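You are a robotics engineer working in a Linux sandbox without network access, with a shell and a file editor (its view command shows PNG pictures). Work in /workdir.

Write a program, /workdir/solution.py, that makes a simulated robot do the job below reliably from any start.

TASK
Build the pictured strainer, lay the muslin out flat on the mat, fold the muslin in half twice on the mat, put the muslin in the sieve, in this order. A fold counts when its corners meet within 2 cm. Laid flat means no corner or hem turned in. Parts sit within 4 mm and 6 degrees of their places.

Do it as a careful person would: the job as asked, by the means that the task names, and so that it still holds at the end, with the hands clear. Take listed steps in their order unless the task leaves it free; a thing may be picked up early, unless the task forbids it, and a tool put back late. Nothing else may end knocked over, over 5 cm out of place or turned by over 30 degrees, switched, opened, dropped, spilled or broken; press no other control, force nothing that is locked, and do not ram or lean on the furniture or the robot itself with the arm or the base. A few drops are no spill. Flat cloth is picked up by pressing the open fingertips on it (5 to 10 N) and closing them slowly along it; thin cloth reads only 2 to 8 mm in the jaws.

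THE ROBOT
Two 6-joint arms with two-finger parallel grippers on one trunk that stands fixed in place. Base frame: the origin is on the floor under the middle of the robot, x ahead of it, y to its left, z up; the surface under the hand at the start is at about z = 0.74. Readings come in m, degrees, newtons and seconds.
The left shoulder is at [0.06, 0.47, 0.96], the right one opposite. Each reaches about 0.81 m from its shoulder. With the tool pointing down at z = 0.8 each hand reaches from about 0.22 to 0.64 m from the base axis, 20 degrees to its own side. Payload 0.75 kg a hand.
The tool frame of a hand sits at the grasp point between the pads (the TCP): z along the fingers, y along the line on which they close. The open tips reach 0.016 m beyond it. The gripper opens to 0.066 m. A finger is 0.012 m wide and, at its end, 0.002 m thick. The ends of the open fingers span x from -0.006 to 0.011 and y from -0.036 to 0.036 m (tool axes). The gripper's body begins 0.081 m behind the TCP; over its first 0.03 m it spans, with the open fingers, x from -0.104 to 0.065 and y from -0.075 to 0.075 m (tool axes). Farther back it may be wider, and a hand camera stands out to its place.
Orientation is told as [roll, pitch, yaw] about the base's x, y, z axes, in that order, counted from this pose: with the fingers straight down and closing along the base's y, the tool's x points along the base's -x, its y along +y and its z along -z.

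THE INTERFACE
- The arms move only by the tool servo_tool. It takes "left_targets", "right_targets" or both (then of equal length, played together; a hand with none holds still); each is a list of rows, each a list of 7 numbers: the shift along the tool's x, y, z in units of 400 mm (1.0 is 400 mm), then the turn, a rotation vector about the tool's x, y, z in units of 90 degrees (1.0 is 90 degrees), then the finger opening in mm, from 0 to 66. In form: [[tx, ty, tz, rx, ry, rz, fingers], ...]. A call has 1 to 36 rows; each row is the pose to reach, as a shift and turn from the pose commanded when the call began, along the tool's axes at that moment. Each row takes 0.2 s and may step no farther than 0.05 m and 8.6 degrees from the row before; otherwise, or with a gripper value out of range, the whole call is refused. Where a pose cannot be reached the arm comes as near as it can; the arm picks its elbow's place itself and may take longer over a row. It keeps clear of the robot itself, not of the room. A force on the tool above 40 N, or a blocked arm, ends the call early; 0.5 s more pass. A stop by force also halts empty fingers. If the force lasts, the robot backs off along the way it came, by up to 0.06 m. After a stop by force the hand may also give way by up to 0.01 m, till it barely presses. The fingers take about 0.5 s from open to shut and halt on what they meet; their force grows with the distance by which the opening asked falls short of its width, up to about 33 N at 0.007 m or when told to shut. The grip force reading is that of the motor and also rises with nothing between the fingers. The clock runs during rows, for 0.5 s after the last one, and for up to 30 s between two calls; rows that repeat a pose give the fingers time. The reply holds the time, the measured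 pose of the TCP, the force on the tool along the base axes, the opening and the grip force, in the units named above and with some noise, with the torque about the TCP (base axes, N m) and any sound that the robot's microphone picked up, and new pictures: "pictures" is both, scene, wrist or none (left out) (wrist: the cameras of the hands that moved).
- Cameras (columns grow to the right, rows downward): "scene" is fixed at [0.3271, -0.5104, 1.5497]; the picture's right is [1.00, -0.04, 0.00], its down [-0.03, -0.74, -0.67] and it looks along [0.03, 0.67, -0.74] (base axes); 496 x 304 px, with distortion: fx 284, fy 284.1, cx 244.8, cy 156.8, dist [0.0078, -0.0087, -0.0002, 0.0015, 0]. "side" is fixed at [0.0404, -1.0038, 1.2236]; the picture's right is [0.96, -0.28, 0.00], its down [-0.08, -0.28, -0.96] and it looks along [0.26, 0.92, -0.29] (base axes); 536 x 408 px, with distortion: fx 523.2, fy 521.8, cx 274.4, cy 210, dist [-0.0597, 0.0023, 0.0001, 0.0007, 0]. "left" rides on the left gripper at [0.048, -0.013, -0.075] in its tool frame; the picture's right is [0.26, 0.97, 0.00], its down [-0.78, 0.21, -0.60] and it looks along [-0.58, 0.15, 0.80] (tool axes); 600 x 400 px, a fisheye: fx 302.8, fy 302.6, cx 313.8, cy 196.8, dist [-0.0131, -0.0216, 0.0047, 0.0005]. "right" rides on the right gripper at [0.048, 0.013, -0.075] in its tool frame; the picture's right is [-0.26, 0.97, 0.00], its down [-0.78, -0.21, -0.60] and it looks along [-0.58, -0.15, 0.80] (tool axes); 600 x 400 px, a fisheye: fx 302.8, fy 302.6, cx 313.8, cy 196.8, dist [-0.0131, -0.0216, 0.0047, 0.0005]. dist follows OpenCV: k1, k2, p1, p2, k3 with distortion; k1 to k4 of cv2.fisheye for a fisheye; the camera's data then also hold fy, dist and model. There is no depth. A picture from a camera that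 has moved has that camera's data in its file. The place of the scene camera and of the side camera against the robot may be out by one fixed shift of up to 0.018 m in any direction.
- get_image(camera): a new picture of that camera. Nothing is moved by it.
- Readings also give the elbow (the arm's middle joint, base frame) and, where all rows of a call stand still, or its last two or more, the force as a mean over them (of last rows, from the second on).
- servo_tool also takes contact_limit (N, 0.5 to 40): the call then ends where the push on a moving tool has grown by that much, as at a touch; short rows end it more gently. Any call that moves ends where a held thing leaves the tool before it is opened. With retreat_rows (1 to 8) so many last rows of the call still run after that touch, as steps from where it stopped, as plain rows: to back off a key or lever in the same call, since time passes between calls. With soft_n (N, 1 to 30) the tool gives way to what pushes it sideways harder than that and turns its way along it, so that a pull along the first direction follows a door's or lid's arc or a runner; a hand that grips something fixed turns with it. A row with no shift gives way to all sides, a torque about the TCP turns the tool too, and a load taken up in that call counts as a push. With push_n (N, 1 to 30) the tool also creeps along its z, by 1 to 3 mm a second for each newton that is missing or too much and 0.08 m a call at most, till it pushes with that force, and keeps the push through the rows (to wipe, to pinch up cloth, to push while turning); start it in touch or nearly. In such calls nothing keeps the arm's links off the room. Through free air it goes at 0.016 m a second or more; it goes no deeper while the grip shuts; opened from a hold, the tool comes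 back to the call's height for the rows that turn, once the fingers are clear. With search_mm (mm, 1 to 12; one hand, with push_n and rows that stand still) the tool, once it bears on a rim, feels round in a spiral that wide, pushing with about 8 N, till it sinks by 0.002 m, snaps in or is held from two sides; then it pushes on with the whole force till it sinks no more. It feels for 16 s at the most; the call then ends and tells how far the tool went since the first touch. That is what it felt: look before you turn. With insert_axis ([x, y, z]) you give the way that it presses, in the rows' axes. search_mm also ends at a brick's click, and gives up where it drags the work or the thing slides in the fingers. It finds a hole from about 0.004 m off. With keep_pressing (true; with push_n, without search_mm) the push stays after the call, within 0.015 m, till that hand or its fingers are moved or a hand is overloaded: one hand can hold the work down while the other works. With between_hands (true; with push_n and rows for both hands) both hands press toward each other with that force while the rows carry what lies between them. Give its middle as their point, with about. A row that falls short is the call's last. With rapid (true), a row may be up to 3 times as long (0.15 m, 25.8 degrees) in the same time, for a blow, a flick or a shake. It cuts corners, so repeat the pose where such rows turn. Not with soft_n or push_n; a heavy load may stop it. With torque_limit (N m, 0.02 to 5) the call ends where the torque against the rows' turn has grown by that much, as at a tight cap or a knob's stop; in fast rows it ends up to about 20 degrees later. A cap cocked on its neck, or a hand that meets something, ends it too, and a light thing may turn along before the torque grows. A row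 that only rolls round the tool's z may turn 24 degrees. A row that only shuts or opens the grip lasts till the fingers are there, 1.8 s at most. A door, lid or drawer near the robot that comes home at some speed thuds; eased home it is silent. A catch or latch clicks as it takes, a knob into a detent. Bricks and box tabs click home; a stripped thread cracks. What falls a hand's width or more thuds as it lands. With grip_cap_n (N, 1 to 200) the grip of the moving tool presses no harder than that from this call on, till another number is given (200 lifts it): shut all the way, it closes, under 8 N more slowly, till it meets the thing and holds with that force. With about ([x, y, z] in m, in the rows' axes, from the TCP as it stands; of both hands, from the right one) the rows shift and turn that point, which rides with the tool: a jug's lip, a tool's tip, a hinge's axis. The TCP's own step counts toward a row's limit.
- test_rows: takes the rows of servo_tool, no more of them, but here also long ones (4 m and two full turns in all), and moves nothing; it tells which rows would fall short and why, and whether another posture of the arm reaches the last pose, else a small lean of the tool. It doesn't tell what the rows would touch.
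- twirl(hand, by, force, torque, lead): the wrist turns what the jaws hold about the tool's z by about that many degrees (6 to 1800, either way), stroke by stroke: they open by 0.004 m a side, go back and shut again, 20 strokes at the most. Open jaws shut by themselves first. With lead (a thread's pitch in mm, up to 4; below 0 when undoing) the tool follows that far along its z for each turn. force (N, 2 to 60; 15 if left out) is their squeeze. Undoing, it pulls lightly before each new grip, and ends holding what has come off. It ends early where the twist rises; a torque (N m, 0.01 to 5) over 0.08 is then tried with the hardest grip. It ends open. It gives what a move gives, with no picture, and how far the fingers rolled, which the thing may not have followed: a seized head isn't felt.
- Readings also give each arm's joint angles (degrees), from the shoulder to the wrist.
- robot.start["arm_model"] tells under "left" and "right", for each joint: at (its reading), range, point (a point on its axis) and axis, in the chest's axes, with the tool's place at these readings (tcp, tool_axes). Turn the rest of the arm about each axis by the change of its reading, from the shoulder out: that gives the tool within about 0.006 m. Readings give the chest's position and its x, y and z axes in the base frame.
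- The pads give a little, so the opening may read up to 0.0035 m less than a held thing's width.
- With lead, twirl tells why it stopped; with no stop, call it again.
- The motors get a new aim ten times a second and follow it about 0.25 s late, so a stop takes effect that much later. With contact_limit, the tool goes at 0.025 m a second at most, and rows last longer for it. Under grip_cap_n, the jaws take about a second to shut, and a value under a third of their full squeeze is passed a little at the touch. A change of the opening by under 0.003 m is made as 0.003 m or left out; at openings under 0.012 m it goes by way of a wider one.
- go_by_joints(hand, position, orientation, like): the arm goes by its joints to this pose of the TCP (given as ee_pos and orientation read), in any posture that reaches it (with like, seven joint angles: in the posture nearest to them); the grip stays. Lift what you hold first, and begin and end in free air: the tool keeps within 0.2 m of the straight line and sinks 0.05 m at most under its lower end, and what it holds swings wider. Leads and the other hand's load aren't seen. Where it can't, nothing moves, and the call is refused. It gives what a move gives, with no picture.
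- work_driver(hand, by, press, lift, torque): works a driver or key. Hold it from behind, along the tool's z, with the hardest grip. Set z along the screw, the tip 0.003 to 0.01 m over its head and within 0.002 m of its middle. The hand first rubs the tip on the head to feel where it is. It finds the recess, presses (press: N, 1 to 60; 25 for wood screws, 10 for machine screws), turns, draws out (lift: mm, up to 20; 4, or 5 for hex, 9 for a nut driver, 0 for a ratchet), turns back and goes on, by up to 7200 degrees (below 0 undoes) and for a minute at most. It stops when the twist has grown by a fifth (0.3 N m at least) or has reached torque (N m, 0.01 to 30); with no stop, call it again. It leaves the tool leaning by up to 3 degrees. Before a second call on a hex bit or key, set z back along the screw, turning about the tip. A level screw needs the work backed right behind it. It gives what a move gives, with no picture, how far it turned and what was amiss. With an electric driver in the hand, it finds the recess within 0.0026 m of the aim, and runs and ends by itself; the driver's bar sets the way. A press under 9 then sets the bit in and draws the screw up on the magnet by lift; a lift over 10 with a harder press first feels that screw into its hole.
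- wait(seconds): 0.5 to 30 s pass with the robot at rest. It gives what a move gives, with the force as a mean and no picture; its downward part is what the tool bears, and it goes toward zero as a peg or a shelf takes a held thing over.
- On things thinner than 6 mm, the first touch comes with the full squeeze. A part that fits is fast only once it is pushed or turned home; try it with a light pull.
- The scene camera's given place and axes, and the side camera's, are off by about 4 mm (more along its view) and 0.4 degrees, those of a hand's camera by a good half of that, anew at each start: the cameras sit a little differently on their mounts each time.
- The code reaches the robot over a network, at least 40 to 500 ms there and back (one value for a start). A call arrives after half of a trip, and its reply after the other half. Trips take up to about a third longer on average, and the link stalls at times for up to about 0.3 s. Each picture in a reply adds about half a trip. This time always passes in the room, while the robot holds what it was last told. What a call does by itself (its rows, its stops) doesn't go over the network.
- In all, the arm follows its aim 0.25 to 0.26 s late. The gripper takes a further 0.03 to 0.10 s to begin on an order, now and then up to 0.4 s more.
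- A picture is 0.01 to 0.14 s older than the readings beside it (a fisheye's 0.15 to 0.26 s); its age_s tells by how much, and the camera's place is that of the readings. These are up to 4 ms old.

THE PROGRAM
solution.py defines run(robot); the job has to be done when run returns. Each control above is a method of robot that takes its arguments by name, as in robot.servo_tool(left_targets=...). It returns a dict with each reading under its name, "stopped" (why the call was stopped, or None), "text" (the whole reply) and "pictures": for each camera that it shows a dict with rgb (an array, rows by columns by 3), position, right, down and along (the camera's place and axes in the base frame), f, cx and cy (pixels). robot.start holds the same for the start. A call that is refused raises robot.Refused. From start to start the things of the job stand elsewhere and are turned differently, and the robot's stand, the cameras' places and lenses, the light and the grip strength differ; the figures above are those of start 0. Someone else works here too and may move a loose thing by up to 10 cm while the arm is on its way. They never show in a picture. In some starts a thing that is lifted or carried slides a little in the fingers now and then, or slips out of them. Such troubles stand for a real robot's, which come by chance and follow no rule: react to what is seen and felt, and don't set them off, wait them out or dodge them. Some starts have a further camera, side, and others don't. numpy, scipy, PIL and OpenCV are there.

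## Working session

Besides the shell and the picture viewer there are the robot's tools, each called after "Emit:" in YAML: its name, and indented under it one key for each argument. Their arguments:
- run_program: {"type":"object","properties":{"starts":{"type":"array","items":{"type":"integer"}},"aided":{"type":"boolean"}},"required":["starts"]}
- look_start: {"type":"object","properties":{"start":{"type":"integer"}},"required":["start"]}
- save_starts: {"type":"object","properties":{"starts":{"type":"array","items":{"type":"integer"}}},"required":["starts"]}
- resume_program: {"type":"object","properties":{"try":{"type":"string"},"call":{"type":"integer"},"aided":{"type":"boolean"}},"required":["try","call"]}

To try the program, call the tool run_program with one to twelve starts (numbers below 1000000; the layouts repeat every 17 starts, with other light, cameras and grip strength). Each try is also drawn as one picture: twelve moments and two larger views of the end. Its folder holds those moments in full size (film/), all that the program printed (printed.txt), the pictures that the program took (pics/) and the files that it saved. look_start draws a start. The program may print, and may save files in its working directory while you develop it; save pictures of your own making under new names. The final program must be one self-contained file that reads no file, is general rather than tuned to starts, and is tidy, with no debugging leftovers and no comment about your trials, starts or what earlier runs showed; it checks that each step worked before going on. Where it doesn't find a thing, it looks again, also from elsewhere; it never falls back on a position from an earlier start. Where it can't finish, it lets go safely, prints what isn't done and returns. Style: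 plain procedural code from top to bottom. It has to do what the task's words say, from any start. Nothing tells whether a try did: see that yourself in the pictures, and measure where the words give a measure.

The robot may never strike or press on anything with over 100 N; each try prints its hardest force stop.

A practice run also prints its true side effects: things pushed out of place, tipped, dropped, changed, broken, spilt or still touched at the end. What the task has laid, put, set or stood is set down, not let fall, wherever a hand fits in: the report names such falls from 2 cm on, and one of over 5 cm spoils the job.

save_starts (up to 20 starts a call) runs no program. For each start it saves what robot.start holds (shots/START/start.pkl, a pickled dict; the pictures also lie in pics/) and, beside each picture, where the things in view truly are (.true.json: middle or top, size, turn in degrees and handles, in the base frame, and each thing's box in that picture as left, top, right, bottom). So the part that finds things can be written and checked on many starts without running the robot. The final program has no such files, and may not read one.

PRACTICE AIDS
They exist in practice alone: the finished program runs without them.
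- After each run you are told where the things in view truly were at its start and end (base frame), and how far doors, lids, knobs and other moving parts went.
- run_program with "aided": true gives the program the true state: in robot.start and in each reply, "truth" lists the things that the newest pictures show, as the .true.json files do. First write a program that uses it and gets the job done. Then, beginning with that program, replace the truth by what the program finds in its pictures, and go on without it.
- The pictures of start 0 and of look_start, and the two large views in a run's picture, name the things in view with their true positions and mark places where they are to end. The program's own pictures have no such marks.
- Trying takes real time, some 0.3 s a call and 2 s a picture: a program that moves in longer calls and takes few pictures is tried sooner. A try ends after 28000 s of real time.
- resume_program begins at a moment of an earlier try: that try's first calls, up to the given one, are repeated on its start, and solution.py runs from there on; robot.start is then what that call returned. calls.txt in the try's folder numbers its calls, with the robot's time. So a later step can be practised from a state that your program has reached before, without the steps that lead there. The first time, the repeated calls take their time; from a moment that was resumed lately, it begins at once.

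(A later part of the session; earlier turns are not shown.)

```bash
cd /workdir && cat src/60_cloth.py src/63_pinch.py
```

```text
# ---------------------------------------------------------------- seeing the muslin

SIDE = 0.24
MAT_TOP, MAT_HALF = 0.744, 0.15


def mat_shape(eye):
    return silhouette(rectangle(MAT_HALF, MAT_HALF, 0, BLUER, 0.01), 0.004, eye)


def cloth_cells(w, view):
    """Which cells show muslin in this view, and which can be judged at all."""
    hide_surroundings(w, view)
    colour, seen = overhead(view, MAT_TOP + 0.001)
    mat = place_of(w, "mat")
    on_mat, off_mat = covered(mat, MAT_HALF - 0.005, MAT_HALF - 0.005), ~covered(mat, MAT_HALF + 0.005, MAT_HALF + 0.005)
    red, blueness = colour[..., 0], colour[..., 2] - colour[..., 0]
    if (seen & off_mat).sum() < 200:
        blue, table_red = 60.0, 180.0
    else:
        blue = np.percentile(blueness[seen & off_mat], 65)
        table_red = np.median(red[seen & off_mat & (blueness > 0.6 * blue)])
    dark = table_red / 1.36
    if (seen & on_mat).sum() > 2000:
        dark = min(np.percentile(red[seen & on_mat], 15) * 1.05, dark * 1.15)
    white = np.percentile(red[seen], 99.5) if seen.any() else 255.0
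    pale = blueness < 0.42 * blue
    bright = red > dark + max(0.4 * (white - dark), 0.2 * dark)
    cloth = np.where(on_mat, bright, pale & np.where(off_mat, red > 0.6 * dark, bright))
    arm = cv2.dilate((red < 0.6 * dark).astype(np.uint8), disc(2)) > 0
    beside = MAP_XY[..., 1] < w["cloth_limit"]
    return cloth, seen & ~arm & beside & (on_mat | (table_red < 232) & (MAP_XY[..., 0] > TABLE_EDGE))


def find_cloth(w, views):
    """The muslin's outline as all these views agree on it, or None."""
    votes = [cloth_cells(w, view) for view in views]
    judged = np.any([seen for _, seen in votes], 0)
    mask = tidy(np.all([cloth | ~seen for cloth, seen in votes], 0) & judged)
    for area, points in patches(mask):
        cells = tuple(np.round((points - MAP_START) / CELL).astype(int).T)
        cut = cv2.dilate(np.pad(~judged, 1, constant_values=True).astype(np.uint8), disc(3))[1:-1, 1:-1][cells] > 0
        if 0.08 < area / SIDE ** 2 < 1.25 and cut.mean() < 0.45 and np.ptp(points, axis=0).max() < 1.6 * SIDE:
            return {"outline": evenly(points), "share": area / SIDE ** 2, "cut": points[cut],
                    "middle": np.r_[middle_of(points), MAT_TOP]}
    return None


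def middle_of(points):
    moments = cv2.moments(points.astype(np.float32))
    return np.array([moments["m10"], moments["m01"]]) / moments["m00"]


def evenly(points, step=0.002):
    """A closed outline, smoothed and cut into equal steps."""
    points = sum(np.roll(points, k, 0) for k in (-1, 0, 1)) / 3
    closed = np.vstack([points, points[:1]])
    length = np.r_[0, np.cumsum(np.linalg.norm(np.diff(closed, axis=0), axis=1))]
    return np.stack([np.interp(np.arange(0, length[-1], step), length, closed[:, k]) for k in (0, 1)], 1)


def fit_line(points):
    """A point on the best line, its direction along the points' order, and their scatter about it."""
    middle = points.mean(0)
    _, sizes, axes = np.linalg.svd(points - middle, full_matrices=False)
    return middle, axes[0] * np.sign(axes[0] @ (points[-1] - points[0])), sizes[1] / np.sqrt(len(points))


def cross2(a, b):
    return a[..., 0] * b[..., 1] - a[..., 1] * b[..., 0]


def jutting_points(cloth):
    """The places where the outline juts out, each with the way into the cloth and how much it is like a true corner."""
    outline, found = cloth["outline"], []
    before, after = unit(outline - np.roll(outline, 9, 0)), unit(np.roll(outline, -9, 0) - outline)
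    turn = np.arctan2(cross2(before, after), (before * after).sum(1))
    for k in np.flatnonzero((turn > 0.45) & (turn >= np.max([np.roll(turn, k) for k in range(-9, 10)], 0))):
        if len(cloth["cut"]) and np.linalg.norm(cloth["cut"] - outline[k], axis=1).min() < 0.008:
            continue
        _, first, rough_first = fit_line(np.roll(outline, -k, 0)[-20:-2])
        _, second, rough_second = fit_line(np.roll(outline, -k, 0)[3:21])
        angle = np.arctan2(cross2(first, second), first @ second)
        likeness = np.exp(-((angle - np.pi / 2) / 0.4) ** 2 - (max(rough_first, rough_second) / 0.003) ** 2
                          - (max(angle - turn[k], 0) / 0.5) ** 2)
        found.append({"point": np.r_[outline[k], MAT_TOP], "inward": bearing(after[k] - before[k] + second - first),
                      "turn": turn[k], "likeness": likeness, "index": k})
    return found


def four_sides(cloth):
    """The corners of the four-sided figure that fits the outline best, counter-clockwise, and the outline's worst miss."""
    outline = cloth["outline"]
    corners = cv2.boxPoints(cv2.minAreaRect(outline.astype(np.float32))).astype(float)
    corners = corners if cross2(corners[1] - corners[0], corners[2] - corners[1]) > 0 else corners[::-1]
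    for _ in range(2):
        sides = np.roll(corners, -1, 0) - corners
        depth = cross2(unit(sides), outline[:, None] - corners)
        along = ((outline[:, None] - corners) * sides).sum(2) / (sides ** 2).sum(1)
        lines = []
        for k in range(4):
            own = (np.abs(depth).argmin(1) == k) & (np.abs(along[:, k] - 0.5) < 0.4)
            if own.sum() < 8:
                return corners, 1.0
            lines.append(fit_line(outline[own][np.argsort(along[own, k])])[:2])
        corners = np.array([a + u * cross2(b - a, v) / cross2(u, v) for (a, u), (b, v) in zip(lines[-1:] + lines, lines)])
    depth = cross2(unit(np.roll(corners, -1, 0) - corners), outline[:, None] - corners)
    missing = np.linalg.norm(outline[:, None] - corners, axis=2).min(0)
    return corners, max(np.abs(depth.min(1)).max(), 0.7 * missing.max())


def corner_gaps(cloth):
    """The corners of the whole square that fits the outline best, and how far the outline falls short of each."""
    corners = four_sides(cloth)[0]
    spokes = ((corners - corners.mean(0)) @ [1, 1j] * (-1j) ** np.arange(4)).sum()
    ideal = (SIDE + 0.002) / np.sqrt(2) * spokes / abs(spokes) * 1j ** np.arange(4)
    ideal = corners.mean(0) + np.c_[ideal.real, ideal.imag]
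    return ideal, np.array([max(-depth_in(cloth, corner), 0.0) for corner in ideal])


def side_lengths(corners):
    return np.linalg.norm(np.roll(corners, -1, 0) - corners, axis=1)


def depth_in(cloth, point):
    """How far a point lies inside the muslin's outline."""
    return cv2.pointPolygonTest(1000 * cloth["outline"].astype(np.float32), (1000 * point[0], 1000 * point[1]), True) / 1000


def on_mat_by(w, point):
    """How far a point lies inside the mat's edge."""
    return MAT_HALF - np.abs(apply(inv(place_of(w, "mat")), [point[0], point[1], MAT_TOP])[:2]).max()


def look_at_cloth(w, target):
    """Find the muslin near the target, with both cameras if both hands reach there."""
    views = []
    loosen(w, "mat", 0.004, 0.025)
    for turn, distance in ((1.75, 0.42), (0.2, 0.38), (-1.0, 0.38)):
        poses = {hand: watch_pose(w, hand, target, -SIDES[hand] * turn, distance, 0.42 if turn > 1 else 0.0) for hand in HANDS}
        if turn < 1 or target[1] < -0.15 or poses["left"] is None:
            poses["left"] = park(w, "left")
        if poses["right"] is None:
            poses["right"] = park(w, "right")
        new = watch(w, poses)
        for view in new:
            observe(w, view, "mat", mat_shape)
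        views += new
        cloth = find_cloth(w, views)
        if cloth is not None and len(cloth["cut"]) < 8:
            break
        if cloth is not None:
            target = cloth["middle"]
    return cloth


# ---------------------------------------------------------------- pinching the muslin
# A style tells where the outer and the inner finger start and where they meet, counted inward from the muslin's edge.
# A scoop sweeps the outer finger along the mat against the inner one, and takes all layers by a short tab;
# a ridge has both fingers on the cloth, and gathers its top layer alone.

SCOOP, WIDE_SCOOP, RIDGE = (-0.007, 0.021, 0.021), (-0.009, 0.028, 0.028), (0.006, 0.048, 0.027)
PINCH_PUSH, HEM_INSET = 6.0, 0.008


def level_pose(w, hand, spot, yaw):
    """The most upright pose that fits with both fingertips level on the spot at this yaw, and its cost; or None."""
    for pitch in sorted(np.radians(np.arange(-50, 51, 5)), key=abs):
        T = raised(at_tip(tool_axes(yaw, pitch), spot), 0.006 * abs(np.sin(pitch)))
        if fits(w, hand, T, 0.008) and fits(w, hand, raised(T, 0.04), 0.008):
            return (pitch / 0.6) ** 2 + 0.1 * wrap(yaw - outward(w, hand, spot)) ** 2, T
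    return None


def closing_pose(grasp, opening):
    """The tool's pose at this opening (mm). A scoop leans over as it closes, which keeps the outer finger down."""
    outer, inner, meet = grasp["style"]
    wide, way = opening_for(grasp), grasp["way"]
    roll = np.interp(opening, [13.0, wide], [grasp["lean"], min(grasp["lean"], 0.08)])
    R = rot(np.cross(way, UP) * roll) @ grasp["axes"]
    outer_tip = grasp["edge"] + (meet + (outer - meet) * opening / wide) * way + UP * 0.002 * np.sin(roll)
    return at_tip(R, outer_tip + np.sign(R[:, 1] @ way) * R[:, 1] * opening / 2000)


def with_poses(grasp):
    return dict(grasp, pose=closing_pose(grasp, opening_for(grasp)), held=closing_pose(grasp, 0.0))


def grasps_at(w, hand, edge, way, style):
    """The ways for a hand to pinch in this style from the edge point inward along `way`."""
    outer, inner, _ = style
    spot = edge + (outer + inner) / 2 * way
    spot[2] = (MAT_TOP if on_mat_by(w, edge + inner * way) > 0 else TABLE) + 0.001
    level = (on_mat_by(w, edge + outer * way) > 0) == (spot[2] > MAT_TOP)
    found = []
    for cost, T in filter(None, (level_pose(w, hand, spot, bearing(way) + flip) for flip in (-np.pi / 2, np.pi / 2))):
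        for lean in (0.0,) if outer > 0 else (0.3, 0.22, 0.14, 0.06) if level else (0.03,):
            grasp = with_poses({"axes": T[:3, :3], "edge": np.r_[edge[:2], tip_of(T)[2] - 0.001], "way": way,
                                "style": style, "lean": lean, "cost": cost + (outer < 0) * 3 * (0.3 - lean)})
            if fits(w, hand, grasp["held"], 0.006) and fits(w, hand, raised(grasp["held"], 0.025), 0.006):
                found.append(grasp)
                break
    return found


def on_one_level(w, edge, way, style):
    """Whether the mat's edge leaves the fingers free to close in this style."""
    outer, inner = (on_mat_by(w, edge + far * way) for far in style[:2])
    return max(outer, inner) < -0.006 or inner > 0.006 and outer > (0.001 if style[0] > 0 else -0.016)


def edge_grasps(w, hand, cloth, point, way, style):
    """The ways for a hand to pinch the muslin's edge near a point, closing along `way`."""
    for aside in sorted(np.arange(-0.024, 0.025, 0.002), key=abs):
        track = [point + aside * np.cross(UP, way) + far * way for far in np.arange(-0.01, 0.02, 0.001)]
        edge = next((spot for spot in track if depth_in(cloth, spot) > 0.0005), None)
        if edge is None or depth_in(cloth, edge + style[1] * way) < HEM_INSET:
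            continue
        for extra, own in enumerate([style] + [tuple(np.add(RIDGE, deeper)) for deeper in np.arange(0.0, 0.035, 0.006)]):
            if on_one_level(w, edge, way, own):
                return [dict(grasp, cost=grasp["cost"] + 20 * abs(aside) + 0.6 * extra + (extra > 0))
                        for grasp in grasps_at(w, hand, edge, way, own)]
        break
    return []


def widened(grasp):
    """The grasp to try where this one came up empty."""
    outer, inner, meet = grasp["style"]
    return with_poses(dict(grasp, style=WIDE_SCOOP if outer < 0 else (outer - 0.007, inner + 0.007, meet)))


def opening_for(grasp):
    return 1000 * (grasp["style"][1] - grasp["style"][0])


def holds_cloth(w, hand):
    return w[hand]["opening"] > 0.0008


def close_on_cloth(w, grasps):
    """Press the open fingertips down, close them slowly, and lift a little."""
    touch_down(w, {hand: grasp["pose"] for hand, grasp in grasps.items()})
    press(w, PINCH_PUSH, {hand: [opening_for(grasp)] for hand, grasp in grasps.items()})
    for h, g in grasps.items(): print('pressed', h, g["style"], miss_of(w, h, g["pose"], TIP) * 1e3, w[h]['force'], np.degrees(split_turn(w[h], g["pose"])).round())  # DEV
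    goals, grips, forces = {}, {}, {}
    for hand, grasp in grasps.items():
        grips[hand] = [*np.linspace(opening_for(grasp), 13.0, 7)[1:], 13.0, 13.0, 0.0, 0.0, 0.0]
        sunk = miss_of(w, hand, grasp["pose"], TIP)[2]
        goals[hand] = [raised(closing_pose(grasp, grip), sunk) for grip in grips[hand][:8] + [4.0, 0.0]]
        forces[hand] = PINCH_PUSH * (0.6 * (grasp["lean"] > 0.1) * grasp["way"] - UP)
    if not move_hands(w, goals, step=0.03, grip={hand: own + [0.0] * 2 for hand, own in grips.items()}, forces=forces):
        press(w, PINCH_PUSH, dict.fromkeys(grasps, [0.0] * 2))
    for h, g in grasps.items(): print('shut', h, w[h]['opening'], miss_of(w, h, g["held"], TIP) * 1e3, w[h]['force'])  # DEV
    for _ in range(3):
        if move_hands(w, {hand: [raised(grasp["held"], 0.025)] for hand, grasp in grasps.items()}, step=0.012, grip=0.0):
            break
    print('lifted', [w[h]['opening'] for h in grasps])  # DEV
    regain_aims(w, grasps)


def come_over(w, poses, grips):
    """Bring these hands down to just above their poses, with the other one out of the way."""
    for hand in HANDS:
        if hand not in poses and np.linalg.norm(miss_of(w, hand, park(w, hand))) > 0.03:
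            travel(w, {hand: park(w, hand)})
    travel(w, {hand: raised(T, 0.08) for hand, T in poses.items()}, {hand: [raised(T, 0.014)] for hand, T in poses.items()},
           grip=grips, learn=True)


def pinch(w, grasps):
    """Take the muslin with these grasps, widening those that come up empty; tell whether all hands hold it."""
    come_over(w, {hand: grasp["pose"] for hand, grasp in grasps.items()},
              {hand: [opening_for(grasp)] for hand, grasp in grasps.items()})
    close_on_cloth(w, grasps)
    empty = {hand: widened(grasp) for hand, grasp in grasps.items() if not holds_cloth(w, hand)}
    if empty and clearance(w, {hand: grasp["pose"] for hand, grasp in empty.items()}) > 0:
        grasps.update(empty)
        move_hands(w, {hand: [raised(grasp["pose"], 0.016)] for hand, grasp in empty.items()},
                   grip={hand: [opening_for(grasp)] for hand, grasp in empty.items()})
        close_on_cloth(w, empty)
    if all(holds_cloth(w, hand) for hand in grasps):
        return True
    move_hands(w, {hand: [raised(grasp["held"], 0.003)] for hand, grasp in grasps.items()}, step=0.012)
    let_go(w, {hand: -grasp["way"] for hand, grasp in grasps.items()})
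    return False


def carry(w, routes, step):
    """Take the muslin along the routes; if it slips, go on with what is still held. Tell whether it all arrived."""
    if not move_hands(w, routes, step=step) and any(holds_cloth(w, hand) for hand in routes):
        regain_aims(w, routes)
        move_hands(w, {hand: route[-1:] for hand, route in routes.items()}, step=step)
    return all(holds_cloth(w, hand) for hand in routes)


def let_go(w, aways, stroke=0.03, force=0.0, poses=None):
    """Open the fingers and stroke them off the muslin, each hand its own way, so that the tab it held lies down."""
    poses = poses or {hand: tool(w, hand) for hand in aways}
    set_grips(w, aways, 16.0)
    ends = {}
    for hand, away in aways.items():
        steps = [shifted(poses[hand], share * stroke * away) for share in (1.0, 0.75, 0.5, 0.25, 0.0)]
        ends[hand] = next((T for T in steps if fits(w, hand, T, 0.002)), steps[-1])
    for goals, options in (({hand: [T] for hand, T in ends.items()}, {"step": 0.008, "forces": dict.fromkeys(ends, -force * UP)}),
                           ({hand: [raised(T, 0.07)] for hand, T in ends.items()}, {})):
        for _ in range(3):
            if move_hands(w, goals, grip=16.0, **options):
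                break
        print("stroked", *[(h, miss_of(w, h, goals[h][0], TIP) * 1e3, w[h]["force"]) for h in goals]) if options else 0  # DEV
```

```bash
cd /workdir && cat src/65_handle.py src/70_fold.py; cat t5.py devc.py dev.py mk
```

```text
# ---------------------------------------------------------------- laying the muslin out

BEST_SKEW, IRON = 0.4, 2.5
SMOOTHING, SMOOTH_PUSH = (0.001, 0.059, 0.059), 4.0


def staleness(w, jut):
    """1 for a point where a hand lately let go or failed, else 0."""
    return float(any(np.linalg.norm((jut["point"] - point)[:2]) < 0.05 for point in w["held_at"]))


def trail_route(w, hand, T):
    """Poses that lift the muslin from the pinch at T and trail it down across the mat, toward the hand's side; or None."""
    along, yaw = np.array([0.0, SIDES[hand], 0.0]), split_turn(w[hand], T)[2]
    for nearer in np.arange(0.0, 0.1, 0.015):
        middle = place_of(w, "mat")[:3, 3] + [-0.6 * nearer, -0.025, 0.0]
        points = [tip_of(T) + UP * 0.25, middle + (nearer - 0.13) * along + UP * (0.35 - nearer),
                  middle + (nearer - 0.13) * along + UP * (0.27 - nearer), middle + 0.09 * along + UP * 0.05,
                  middle + 0.12 * along + UP * 0.006]
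        route = [hold_pose(w, hand, point, yaw) for point in points]
        if all(step is not None for step in route):
            return route
    return None


def draw_out(w, cloth):
    """Lift the muslin by one point of its outline, and lay it out lengthwise over the mat."""
    options = [(jut["turn"] + 2 * jut["likeness"] - 0.3 * (grasp["cost"] + skew ** 2) - staleness(w, jut)
                + w["chance"].uniform(0, 0.2), hand, grasp, jut)
               for hand in HANDS for jut in jutting_points(cloth) for skew in (0.0, 0.5, -0.5)
               for grasp in edge_grasps(w, hand, cloth, jut["point"], heading(jut["inward"] + skew), SCOOP)]
    for _, hand, grasp, jut in sorted(options, key=lambda option: -option[0]):
        route = trail_route(w, hand, grasp["held"])
        if route is not None:
            w["held_at"], w["doubled"] = [jut["point"]], False
            if pinch(w, {hand: grasp}):
                carry(w, {hand: route}, 0.035)
                w["held_at"] = []
                let_go(w, {hand: np.array([0.0, SIDES[hand], 0.0])})
            return


def lay_frame(w):
    mat = place_of(w, "mat")
    return upright(*mat[:3, 3], wrap(yaw_of(mat), np.pi / 2))


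def lay_route(w, hand, plan, grasp, width):
    """A hand's poses from holding the muslin up, `width` from the other hand, to having trailed it down; or None."""
    inset = abs(cross2(plan["span"], tip_of(grasp["held"]) - plan["pair"][hand]["point"]))
    end = SIDE / 2 - min(inset, 0.025) if plan["hem"] else 0.07
    across = min(width / 2 - 0.008, 0.108) - (hand == "right") * width
    yaw = split_turn(w[hand], grasp["held"])[2] + plan["swing"]
    route = [hold_pose(w, hand, apply(lay_frame(w), [plan["way"] * (end - behind), across, height]), yaw)
             for behind, height in ((0.27, 0.27), (0.235, 0.19), (0.065, 0.045), (0.0, 0.003))]
    return route if all(T is not None and abs(split_turn(w[hand], T)[2] - yaw) < 1 for T in route) else None


def plan_spread(w, cloth, pair, hem):
    """How both hands pinch these two points and lay the muslin down with the same side up, or None."""
    span = pair["left"]["point"] - pair["right"]["point"]
    plan = {"pair": pair, "hem": hem, "span": unit(span), "swing": wrap(yaw_of(lay_frame(w)) + np.pi / 2 - bearing(span)),
            "way": np.sign(cross2(span, cloth["middle"] - pair["right"]["point"]))}
    options = {hand: [dict(grasp, cost=grasp["cost"] + 2 * (skew - BEST_SKEW) ** 2)
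                      for skew in (BEST_SKEW, -0.4, 0.0, 0.8, 1.2, 1.57)
                      for grasp in edge_grasps(w, hand, cloth, pair[hand]["point"], -SIDES[hand] * heading(
                          bearing(span) - SIDES[hand] * plan["way"] * skew), pair[hand]["style"])] for hand in HANDS}
    tried = 0
    for both in sorted(((a, b) for a in options["left"] for b in options["right"]), key=lambda p: p[0]["cost"] + p[1]["cost"]):
        grasps = dict(zip(HANDS, both))
        held = {hand: grasp["held"] for hand, grasp in grasps.items()}
        if any(grasp.get("useless") for grasp in both) or clearance(w, held) < 0.006:
            continue
        width = np.linalg.norm(tip_of(held["left"]) - tip_of(held["right"]))
        routes = {hand: lay_route(w, hand, plan, grasps[hand], width) for hand in HANDS}
        for hand in HANDS:
            grasps[hand]["useless"] = routes[hand] is None
        if all(routes.values()):
            routes = {hand: [raised(held[hand], 0.17)] + routes[hand] for hand in HANDS}
            if tightest(w, held, routes) > 0.003:
                return dict(plan, grasps=grasps, routes=routes, cost=both[0]["cost"] + both[1]["cost"] + 0.5 * plan["swing"] ** 2)
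            tried += 1
            if tried > 4:
                break
    return None


def choose_spread(w, cloth):
    """The plan for the two points of the outline that are most like the ends of one hem, or None."""
    juts, outline, pairs = jutting_points(cloth), cloth["outline"], []
    for jut in juts:
        layered = cloth["share"] < 0.7 and not staleness(w, jut) and w["doubled"]
        jut["style"] = RIDGE if layered else SCOOP
    for first in juts:
        for second in juts:
            span = second["point"] - first["point"]
            length, count = np.linalg.norm(span), (second["index"] - first["index"]) % len(outline)
            if length < 0.15 or count > len(outline) / 2:
                continue
            bulge = np.abs(cross2(unit(span), np.roll(outline, -first["index"], 0)[:count] - first["point"][:2])).max()
            hem = bulge < 0.018 and 0.19 < length < 0.262
            stale = staleness(w, first), staleness(w, second)
            score = (first["likeness"] + second["likeness"] + 0.3 * (first["turn"] + second["turn"]) + 4 * length
                     + hem * (1 + 2 * max(first["likeness"], second["likeness"])) - 0.3 * sum(stale) - 4 * min(stale)
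                     + w["chance"].uniform(0, 0.2))
            pairs += [(score, dict(zip(HANDS, pair)), hem) for pair in ((first, second), (second, first))
                      if pair[0]["point"][1] - pair[1]["point"][1] > -0.06]
    best = None
    for score, pair, hem in sorted(pairs, key=lambda pair: -pair[0]):
        if best is not None and score < best["score"]:
            break
        plan = plan_spread(w, cloth, pair, hem)
        if plan is not None and (best is None or score - 0.3 * plan["cost"] > best["score"]):
            best = dict(plan, score=score - 0.3 * plan["cost"])
    return best


def hands_apart(w):
    return np.linalg.norm(tip_of(tool(w, "left")) - tip_of(tool(w, "right")))


def draw_taut(w, poses, step):
    """Move the hands apart from these poses until they lag."""
    along = tip_of(poses["left"]) - tip_of(poses["right"])
    for extra in np.arange(step, 0.25, step):
        move_hands(w, {hand: [shifted(poses[hand], SIDES[hand] * unit(along) * extra / 2)] for hand in HANDS}, step=0.012)
        lag = np.linalg.norm(along) + extra - hands_apart(w)
        print("stretch", round(hands_apart(w), 4), round(lag * 1e3, 1), w["left"]["opening"], w["right"]["opening"])  # DEV
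        if lag > 0.007 or hands_apart(w) > 1.3 * SIDE or not all(holds_cloth(w, hand) for hand in HANDS):
            break


def spread_out(w, plan):
    """Lift the muslin with both hands, draw it taut, and trail it down on the mat."""
    grasps, routes = plan["grasps"], plan["routes"]
    w["held_at"] = [jut["point"] for jut in plan["pair"].values()]
    if not pinch(w, grasps):
        return
    held = carry(w, {hand: routes[hand][:2] for hand in HANDS}, 0.035)
    if held:
        draw_taut(w, {hand: routes[hand][1] for hand in HANDS}, 0.014 if plan["hem"] else 0.022)
        w["doubled"] = hands_apart(w) > SIDE - 0.01
        plan["hem"] = not w["doubled"] and (plan["hem"] or hands_apart(w) > 0.18)
        taut = {hand: lay_route(w, hand, plan, grasps[hand], hands_apart(w) - 0.004) for hand in HANDS}
        routes = taut if all(taut.values()) else routes
    cloth_state(w, "hanging")  # DEV
    held = carry(w, {hand: routes[hand][-4:] for hand in HANDS}, 0.024)
    cloth_state(w, "down")  # DEV
    w["held_at"] = [tip_of(tool(w, hand)) for hand in HANDS]
    let_go(w, {hand: -rot(UP * plan["swing"]) @ grasps[hand]["way"] for hand in HANDS}, 0.036, IRON * held,
           {hand: routes[hand][-1] for hand in HANDS})


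def smoothing_stroke(w, corner, inward):
    """The best way to pin the muslin near a corner with one finger and stroke out over it with the other, or None."""
    options = []
    for hand in HANDS:
        for skew in (0.0, 0.35, -0.35, 0.65, -0.65):
            way = rot(UP * skew) @ inward
            edge = corner + 0.009 * (inward - way)
            options += [(grasp["cost"] + 2 * skew ** 2 + 0.2 * SIDES[hand] * inward[1], hand, grasp)
                        for grasp in grasps_at(w, hand, edge, way, SMOOTHING)
                        if fits(w, hand, shifted(grasp["pose"], -0.008 * way), 0.006)]
    return min(options, key=lambda option: option[0])[1:] if options else None


def smooth_corners(w, strokes):
    """Press the shut fingertips on the muslin and open them, so that the outer ones lay its corners down."""
    shut = {hand: closing_pose(grasp, 4.0) for hand, grasp in strokes.items()}
    come_over(w, shut, dict.fromkeys(strokes, [4.0]))
    touch_down(w, shut)
    goals, grips = {}, [*np.linspace(4.0, 58.0, 9)[1:], OPEN]
    for hand, grasp in strokes.items():
        sunk = miss_of(w, hand, shut[hand], TIP)[2]
        goals[hand] = [raised(closing_pose(grasp, grip), sunk) for grip in grips]
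    move_hands(w, goals, step=0.03, grip=dict.fromkeys(strokes, grips + [OPEN] * 3),
               forces={hand: -SMOOTH_PUSH * (UP + 0.3 * grasp["way"]) for hand, grasp in strokes.items()})
    print("smoothed", *[(h, miss_of(w, h, goals[h][-1], TIP) * 1e3, w[h]["force"]) for h in goals])  # DEV
    rise(w, strokes, 0.06)


def smooth_out(w, corners):
    """Stroke down those corners of the spread muslin that a hand can reach, two at a time where there is room."""
    corners = np.c_[corners, np.full(4, MAT_TOP)]
    strokes = [stroke for corner in sorted(corners, key=lambda corner: corner[0])
               if (stroke := smoothing_stroke(w, corner, unit(corners.mean(0) - corner)))]
    print("strokes", [(h, g["edge"][:2].round(2), round(g["cost"], 1)) for h, g in strokes])  # DEV
    while strokes:
        now = dict([strokes.pop(0)])
        if strokes and strokes[0][0] not in now:
            both = {**now, strokes[0][0]: strokes[0][1]}
            if clearance(w, {hand: grasp["held"] for hand, grasp in both.items()}) > 0.005:
                now = dict(both, **dict([strokes.pop(0)]))
        smooth_corners(w, now)
        cloth_state(w, "smoothed")  # DEV


# ---------------------------------------------------------------- folding

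MIDDLE_RIDGE = (0.001, 0.045, 0.023)
FOLD_SHORT, TAUT = 0.0, 0.002


def middle_routes(w, hand, spot, aside, way):
    """Ways for a hand to lift a point of the fold line and trail both halves down behind it: (cost, grasp, poses)."""
    end = spot + aside + way * (0.055 - (spot - place_of(w, "mat")[:3, 3]) @ way)
    points = [spot + UP * 0.11] + [end - way * behind + UP * height for behind, height in
                                   ((0.19, 0.13), (0.14, 0.098), (0.045, 0.04), (0.0, 0.008))]
    found = []
    for grasp in grasps_at(w, hand, spot - MIDDLE_RIDGE[2] * way, way, MIDDLE_RIDGE):
        route = [hold_pose(w, hand, point, split_turn(w[hand], grasp["pose"])[2]) for point in points]
        if all(T is not None for T in route):
            found.append((grasp["cost"] + max(np.linalg.norm(split_turn(w[hand], T)[:2]) for T in route), grasp, route))
    return found


def fold_first(w, corners):
    """Lift the flat muslin along its middle line, so that its halves hang together, and trail them down."""
    corners, plans = np.c_[corners, np.full(4, MAT_TOP)], []
    for k in range(4):
        a, b, c, d = np.roll(corners, -k, 0)
        left, right = sorted([(a + b) / 2, (c + d) / 2], key=lambda point: -point[1])
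        way = unit(np.cross(UP, a + b - c - d))
        along = unit(left - right)
        centring = along * ((place_of(w, "mat")[:3, 3] - corners.mean(0)) @ along - 0.008)
        for inset in (0.14, 0.2) if left[1] - right[1] > 0.5 * SIDE else ():
            plans += [(one[0] + other[0] + 3 * inset, way, {"left": one, "right": other})
                      for one in middle_routes(w, "left", left + inset * (right - left), centring + TAUT * along, way)
                      for other in middle_routes(w, "right", right + inset * (left - right), centring - TAUT * along, way)]
    for _, way, both in sorted(plans, key=lambda plan: plan[0]):
        grasps, routes = ({hand: both[hand][k] for hand in HANDS} for k in (1, 2))
        if tightest(w, {hand: grasps[hand]["pose"] for hand in HANDS}, routes) < 0.006:
            continue
        if not pinch(w, grasps):
            return False
        held = carry(w, {hand: routes[hand][:2] for hand in HANDS}, 0.025)
        cloth_state(w, "hanging")  # DEV
        held = carry(w, {hand: routes[hand][2:] for hand in HANDS}, 0.018) and held
        cloth_state(w, "down")  # DEV
        w["held_at"], w["doubled"], w["creased"] = [tip_of(tool(w, hand)) for hand in HANDS], True, way
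        let_go(w, dict.fromkeys(HANDS, way), 0.024)
        return held
    return False


def tipped(w, hand, R, point, way, angle):
    """A pose at the point, turned from the axes R by up to `angle` so that the fingers point back against `way`."""
    for own in np.arange(angle, -0.7, -0.05):
        T = at_tip(rot(np.cross(UP, way) * own) @ R, point)
        if fits(w, hand, T, 0.006):
            return T
    return None


def turning_route(w, hand, grasp, start, goal):
    """The poses that turn the edge pinched near `start` over onto `goal`, or None."""
    way, first = unit(goal - start), tip_of(grasp["held"])
    last = goal - (first - start) @ way * way - FOLD_SHORT * way + (first - start - (first - start) @ way * way)
    reach = (last - first) @ way / 2
    route = [tipped(w, hand, grasp["axes"], (first + last) / 2 - reach * np.cos(angle) * way
                    + UP * (0.01 + 0.75 * reach * np.sin(angle)), way, 0.8 * min(angle / 2.2, 1.0) - 0.3)
             for angle in np.linspace(0.6, np.pi, 7)]
    return route if all(T is not None for T in route) else None


def fold_second(w, corners):
    """Scoop up one end of the doubled muslin and turn it over onto the other."""
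    corners, plans = np.c_[corners, np.full(4, MAT_TOP)], []
    for k in range(4):
        a, b, c, d = np.roll(corners, -k, 0)
        share = 0.5 - 0.08 * np.sign((b - a) @ w["creased"])
        start, goal = a + share * (b - a), d + share * (c - d)
        way = unit(c + d - a - b)
        for hand in HANDS if np.linalg.norm(goal - start) > 0.8 * SIDE and on_one_level(w, start, way, SCOOP) else ():
            for grasp in grasps_at(w, hand, start, way, SCOOP):
                route = turning_route(w, hand, grasp, start, goal)
                if route is not None:
                    plans.append((grasp["cost"] + 2 * route[-1][:3, 2] @ way + (on_mat_by(w, start) < 0.008), hand, grasp, start, goal))
    if not plans:
        return False
    _, hand, grasp, start, goal = min(plans, key=lambda plan: plan[0])
    grasps = {hand: grasp}
    if not pinch(w, grasps):
        return False
    route = turning_route(w, hand, grasps[hand], start, goal) or turning_route(w, hand, grasp, start, goal)
    held = carry(w, {hand: route}, 0.014)
    cloth_state(w, "down")  # DEV
    w["held_at"], w["creases"] = [], [w["creased"], -grasp["way"]]
    let_go(w, {hand: grasp["way"]}, 0.03, poses={hand: raised(route[-1], -0.002)})
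    return held


def sieve_route(w, grasp):
    """The left hand's poses that take the hanging muslin over the sieve and trail it in, and the way it trails; or None."""
    sieve, routes = place_of(w, "sieve"), []
    floor = sieve[:3, 3] - UP * 0.03
    for way in (heading(yaw_of(sieve) + k * np.pi / 2) for k in range(4)):
        yaw = split_turn(w["left"], grasp["held"])[2] + wrap(bearing(way) - bearing(-grasp["way"]))
        lifted = np.r_[tip_of(grasp["held"])[:2], floor[2] + 0.18]
        points = [lifted] + [floor + way * ahead + UP * height for ahead, height in
                             ((-0.055, 0.18), (-0.055, 0.122), (-0.02, 0.098), (0.025, 0.055), (0.046, 0.014))]
        yaws = [split_turn(w["left"], grasp["held"])[2]] + [yaw] * 5
        route = [hold_pose(w, "left", point, own, blocks=False) for point, own in zip(points, yaws)]
        if all(T is not None for T in route) and abs(split_turn(w["left"], route[-1])[2] - yaw) < 1:
            routes.append((abs(yaw - yaws[0]) + 4 * np.linalg.norm(split_turn(w["left"], route[-1])[:2]), route, way))
    return min(routes, key=lambda option: option[0])[1:] if routes else None


def put_in_sieve(w, corners):
    """Scoop up the folded muslin by its last fold and lay it in the sieve; tell whether it arrived."""
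    corners = np.c_[corners, np.full(4, MAT_TOP)]
    own, other = w["creases"][::-1] if CARRY_BY != 1 else w["creases"]
    k = max(range(4), key=lambda k: (corners[k] + corners[k - 3]) @ own)
    a, b, c, d = np.roll(corners, -k, 0)
    edge = (a + b) / 2 + (CARRY_BY == 2) * 0.22 * (b - a) * np.sign((b - a) @ other)
    for grasp in sorted(grasps_at(w, "left", edge, unit(c + d - a - b), CARRY_SCOOP), key=lambda grasp: grasp["cost"]):
        plan = sieve_route(w, grasp)
        if plan is not None and pinch(w, {"left": grasp}):
            route, way = plan
            held = carry(w, {"left": route[:1]}, 0.025) and carry(w, {"left": route[1:2]}, 0.025)
            cloth_state(w, "hanging")  # DEV
            held = held and carry(w, {"left": route[2:]}, 0.012)
            cloth_state(w, "down")  # DEV
            set_grips(w, ["left"], 16.0)
            move(w, "left", shifted(tool(w, "left"), 0.006 * way + UP * 0.02), raised(tool(w, "left"), 0.1), grip=16.0, step=0.02)
            return held
    return False


CARRY_SCOOP, CARRY_BY = (-0.008, 0.026, 0.026), 0

_close = close_on_cloth
def close_on_cloth(w, grasps):
    _close(w, grasps)
    if w.get("_folding"):
        for h in grasps: snap(w, h, tip_of(tool(w, h)), "up %.1f" % (w[h]["opening"] * 1e3), 100)
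def close_up(w, corners):
    h = "right" if corners.mean(0)[1] < .03 else "left"; c = w["true_corners"]
    for p in ([c.mean(0)] if np.ptp(c, axis=0).max() < .1 else []):
        v = watch(w, {h: watch_pose(w, h, p, -SIDES[h] * 1.0, .17), HANDS[h == "left"]: park(w, HANDS[h == "left"])})[0]; snap(w, h, p, "stack", 90, v)
def run(robot):
    global BEST_SKEW, IRON, CARRY_BY, TAUT
    w = aided_start(robot); m = place_of(w, "mat")[:3, 3]; v = w["var"]
    BEST_SKEW = [.1, .7][v % 2]; CARRY_BY = v % 3; TAUT = [.001, .004][v // 6 % 2]
    target = np.array([.52, -.22, MAT_TOP]); flat = smoothed = False
    for k in range(11):
        checkpoint(w, k)
        cloth, corners, miss, gaps = see(w, target)
        flat = smoothed and cloth["share"] > .98 and gaps.max() < .009 and side_lengths(corners).min() > .23
        if flat or k == 10 or _NOW["t"] > 370: break
        if not smoothed and cloth["share"] > .94 and gaps.max() < .024:
            print("SMOOTH"); smooth_out(w, corner_gaps(cloth)[0]); smoothed = True; w["held_at"] = []; continue
        smoothed = False
        plan = choose_spread(w, cloth) if cloth["middle"][1] > -.15 else None
        if plan: print("plan", plan["score"], plan["hem"], plan["way"], [g["lean"] for g in plan["grasps"].values()]); spread_out(w, plan)
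        else: draw_out(w, cloth)
        target = m + [0, -.02, 0] if cloth_state(w).mean(0)[1] > -.15 else cloth["middle"]
    if flat or cloth["share"] > .96 and gaps.max() < .015:
        for step in (fold_first, fold_second):
            checkpoint(w, "fold"); print("fold plan"); w["_folding"] = step is fold_second
            if not step(w, corners): return
            cloth, corners, miss, gaps = see(w, target)
        close_up(w, corners)
        checkpoint(w, "sieve"); sv = w["true_sieve"]
        assume(w, "sieve", upright(*sv["centre"][:2], .774, rad(sv["yaw"])))
        put_in_sieve(w, corners); cloth_state(w, "end"); w["robot"].get_image(camera="scene")
    if "_map" in w: save_map(w)

LAYOUT = {(0.409, 0.009): 0, (0.404, 0.049): 1, (0.41, 0.046): 2, (0.428, 0.028): 3, (0.417, 0.051): 4, (0.396, 0.011): 5, (0.397, 0.057): 6, (0.42, 0.081): 7, (0.381, 0.051): 8, (0.424, 0.059): 9, (0.388, 0.019): 10, (0.423, 0.035): 11, (0.439, 0.06): 12, (0.403, 0.031): 13, (0.408, 0.027): 14, (0.409, 0.026): 15, (0.433, 0.051): 16}
rad = np.radians
def truth(w, name):
    return [t for t in w["reply"].get("truth", []) if t["name"] == name and "centre" in t]
MAT_SHAPE = lambda e: silhouette(rectangle(.15, .15, 0, BLUER, .01), .004, e)
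def cloth_state(w, tag=""):
    for t in truth(w, "muslin"):
        c = np.array(t["own_corners"]); w["true_corners"] = c; w["open"] = t.get("lies_open")
        print("  cloth", tag, t["own_corners"], t.get("lies_open"), t.get("top_z"), np.linalg.norm(c - np.roll(c, -1, 0), axis=1).round(3))
        return c
    print("  cloth", tag, "not in view"); return w["true_corners"]

def show_map(w, views, cloth, tr=(), box=(.18, .7, -.36, .26)):
    col = np.zeros(MAP_XY.shape[:2] + (3,)); n = np.zeros(MAP_XY.shape[:2])
    for v in views:
        c, s = overhead(v, .745); col += c * s[..., None]; n += s
    im = np.ascontiguousarray((col / np.maximum(n, 1)[..., None]).clip(0, 255).astype(np.uint8))
    P = lambda p: tuple(np.round((np.asarray(p[:2]) - MAP_START) / CELL).astype(int)[::-1].tolist())
    if cloth:
        for p in cloth['outline']: cv2.circle(im, P(p), 0, (255, 0, 0))
        for j in jutting_points(cloth):
            cv2.line(im, P(j['point']), P(j['point'] + .02 * heading(j['inward'])), (0, 160, 0), 1); cv2.circle(im, P(j['point']), int(2 + 6 * j['likeness']), (0, 160, 0), 1)
    for t in tr:
        if t['name'] == 'muslin':
            for c in t['own_corners']: cv2.drawMarker(im, P(c), (255, 0, 255), cv2.MARKER_TILTED_CROSS, 7)
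    w["_map"] = (im, P, box, "%.2f" % cloth['share'] if cloth else '-')
def save_map(w, marks=(), text=""):
    im, P, box, t = w.pop("_map"); im = im.copy()
    for p in marks: cv2.line(im, P(p[0]), P(p[1]), (0, 0, 255), 5)
    a, b = P([box[0], box[2]]), P([box[1], box[3]])
    im = np.ascontiguousarray(im[a[1]:b[1], a[0]:b[0]][::-1, ::-1]); cv2.putText(im, "%d: %s %s" % (len(_LOG), t, text), (4, 18), 0, .55, (255, 0, 0), 2)
    cv2.imwrite("map_%03d.png" % len(_LOG), im[..., ::-1])
_find_cloth = find_cloth
def find_cloth(w, views):
    c = _find_cloth(w, views); show_map(w, views, c, w["reply"].get("truth", [])); return c
_pinch = pinch
def pinch(w, grasps):
    if "_map" in w: save_map(w, [[apply(g["pose"], TIP + [0, s * opening_for(g) / 2000, 0]) for s in (-1, 1)] for g in grasps.values()])
    r = _pinch(w, grasps); cloth_state(w, "pinched"); return r
def checkpoint(w, tag):
    print("checkpoint", tag); _pickle.dump({k: v for k, v in w.items() if k not in ("robot", "reply", "_map", "last_fit")}, open("ck_%03d.pkl" % len(_LOG), "wb"))
def aided_start(robot):
    w = new_world(robot); w["chance"] = np.random.default_rng(int(robot.start["left_ee_pos"][0] * 1e4)); w["true_corners"] = None
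    mat, base = truth(w, "mat")[0], truth(w, "strainer base")[0]; sv = [t for t in truth(w, "sieve") if t["centre"][2] > .75][0]; w["var"] = LAYOUT[tuple(mat["centre"][:2])]
    for hand in HANDS: reset_aim(w, hand)
    assume(w, "mat", upright(*mat["centre"][:2], .744, wrap(rad(mat["yaw"]), np.pi / 2)), .0004, .0004, .005)
    w["blocks"]["strainer"] = (upright(*base["centre"][:2], .868, rad(base["yaw"])), .122, .096)
    w["blocks"]["sieve"] = (upright(*base["centre"][:2], .892, rad(base["yaw"])), .088, .088)
    m = place_of(w, "mat")[:3, 3]; w["cloth_limit"] = base["centre"][1] - .125
    for v in watch(w, {h: watch_pose(w, h, m, SIDES[h] * 1.0, .33, .55) for h in HANDS}): observe(w, v, "mat", mat_shape)
    for v in watch(w, {h: watch_pose(w, h, m, -SIDES[h] * 1.75, .4, .42) for h in HANDS}): observe(w, v, "mat", mat_shape)
    feel_height(w, {h: hold_pose(w, h, apply(lay_frame(w), [-.03, SIDES[h] * .1, 0]), yaw_of(lay_frame(w))) for h in HANDS}, MAT_TOP)
    w["held_at"] = []; w["doubled"] = False; w["true_sieve"] = sv
    return w

def resumed(robot, path):
    w = _pickle.load(open("/workdir/runs/" + path, "rb")); w["robot"] = robot; take_readings(w, robot.start)
    for h in HANDS: reset_aim(w, h)
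    return w
_SHOTS = []
def snap(w, hand, point, tag, size=70, view=None):
    v = view or look(w, hand); u = pixels(v, np.array(point))
    im = cv2.resize(cv2.getRectSubPix(v["rgb"], (2 * size, 2 * size), tuple(map(float, u))), (220, 220), interpolation=cv2.INTER_CUBIC)
    im = np.ascontiguousarray((255 * (im[::-1, ::-1] / 255.) ** 1.5).astype(np.uint8)); cv2.putText(im, tag, (3, 14), 0, .5, (255, 0, 0), 1); _SHOTS.append(im)
    M = np.zeros((220 * ((len(_SHOTS) + 7) // 8), 1760, 3), np.uint8)
    for k, i in enumerate(_SHOTS): M[k // 8 * 220:k // 8 * 220 + 220, k % 8 * 220:k % 8 * 220 + 220] = i
    cv2.imwrite("snaps.png", M[..., ::-1])

def variant():
    import os
    for k in range(99):
        try: os.close(os.open("/workdir/lock/%d" % k, os.O_CREAT | os.O_EXCL)); print("variant", k, _time.time()); return k
        except FileExistsError: pass

def see(w, target):
    cloth = look_at_cloth(w, target); cloth_state(w, "seen %.2f" % cloth["share"])
    corners, miss = four_sides(cloth); gaps = corner_gaps(cloth)[1]
    print("quad", miss, side_lengths(corners), "gaps", (gaps * 1e3).round())
    return cloth, corners, miss, gaps

# ---- development wrapper
import pickle as _pickle, traceback as _tb, time as _time, builtins as _b
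_LOG = []
_OUT = []
_NOW = {"t": 0}
def print(*a):
    _OUT.append("[%3d %5.1f] " % (len(_LOG), _NOW["t"]) + " ".join(str(np.round(x, 4)) if isinstance(x, (np.ndarray, float)) else str(x) for x in a))
def _strip(r):
    r = dict(r); r["pictures"] = {c: {k: v for k, v in p.items() if k != "rgb"} for c, p in r.get("pictures", {}).items()}
    return r
class _Rec:
    def __init__(s, robot): s.r = robot; s.start = robot.start; s.Refused = robot.Refused
    def __getattr__(s, name):
        def call(**k):
            try: r = getattr(s.r, name)(**k)
            except s.Refused as e:
                _LOG.append((name, k, {"refused": str(e)})); print("REFUSED", name, str(e)); raise
            _LOG.append((name, k, _strip(r))); _NOW["t"] = r.get("t", _NOW["t"])
            if r.get("stopped"): print("stopped:", r["stopped"])
            return r
        return call
_run = run
def run(robot):
    np.set_printoptions(precision=4, suppress=True, linewidth=200)
    t0 = _time.time(); c0 = _time.process_time()
    try: _run(_Rec(robot))
    except Exception: _OUT.append(_tb.format_exc()); _b.print(_OUT[-1][-400:])
    _pickle.dump((_strip(robot.start), _LOG), open("log.pkl", "wb"))
    open("log.txt", "w").write("\n".join(_OUT) + "\n")
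    _b.print("wall %.0f cpu %.0f" % (_time.time() - t0, _time.process_time() - c0), _OUT[-1][-150:] if _OUT else "")
#!/bin/bash
cat src/[1-8]*.py devc.py "$@" dev.py > solution.py && python3 -c "import ast;ast.parse(open('solution.py').read())"
```

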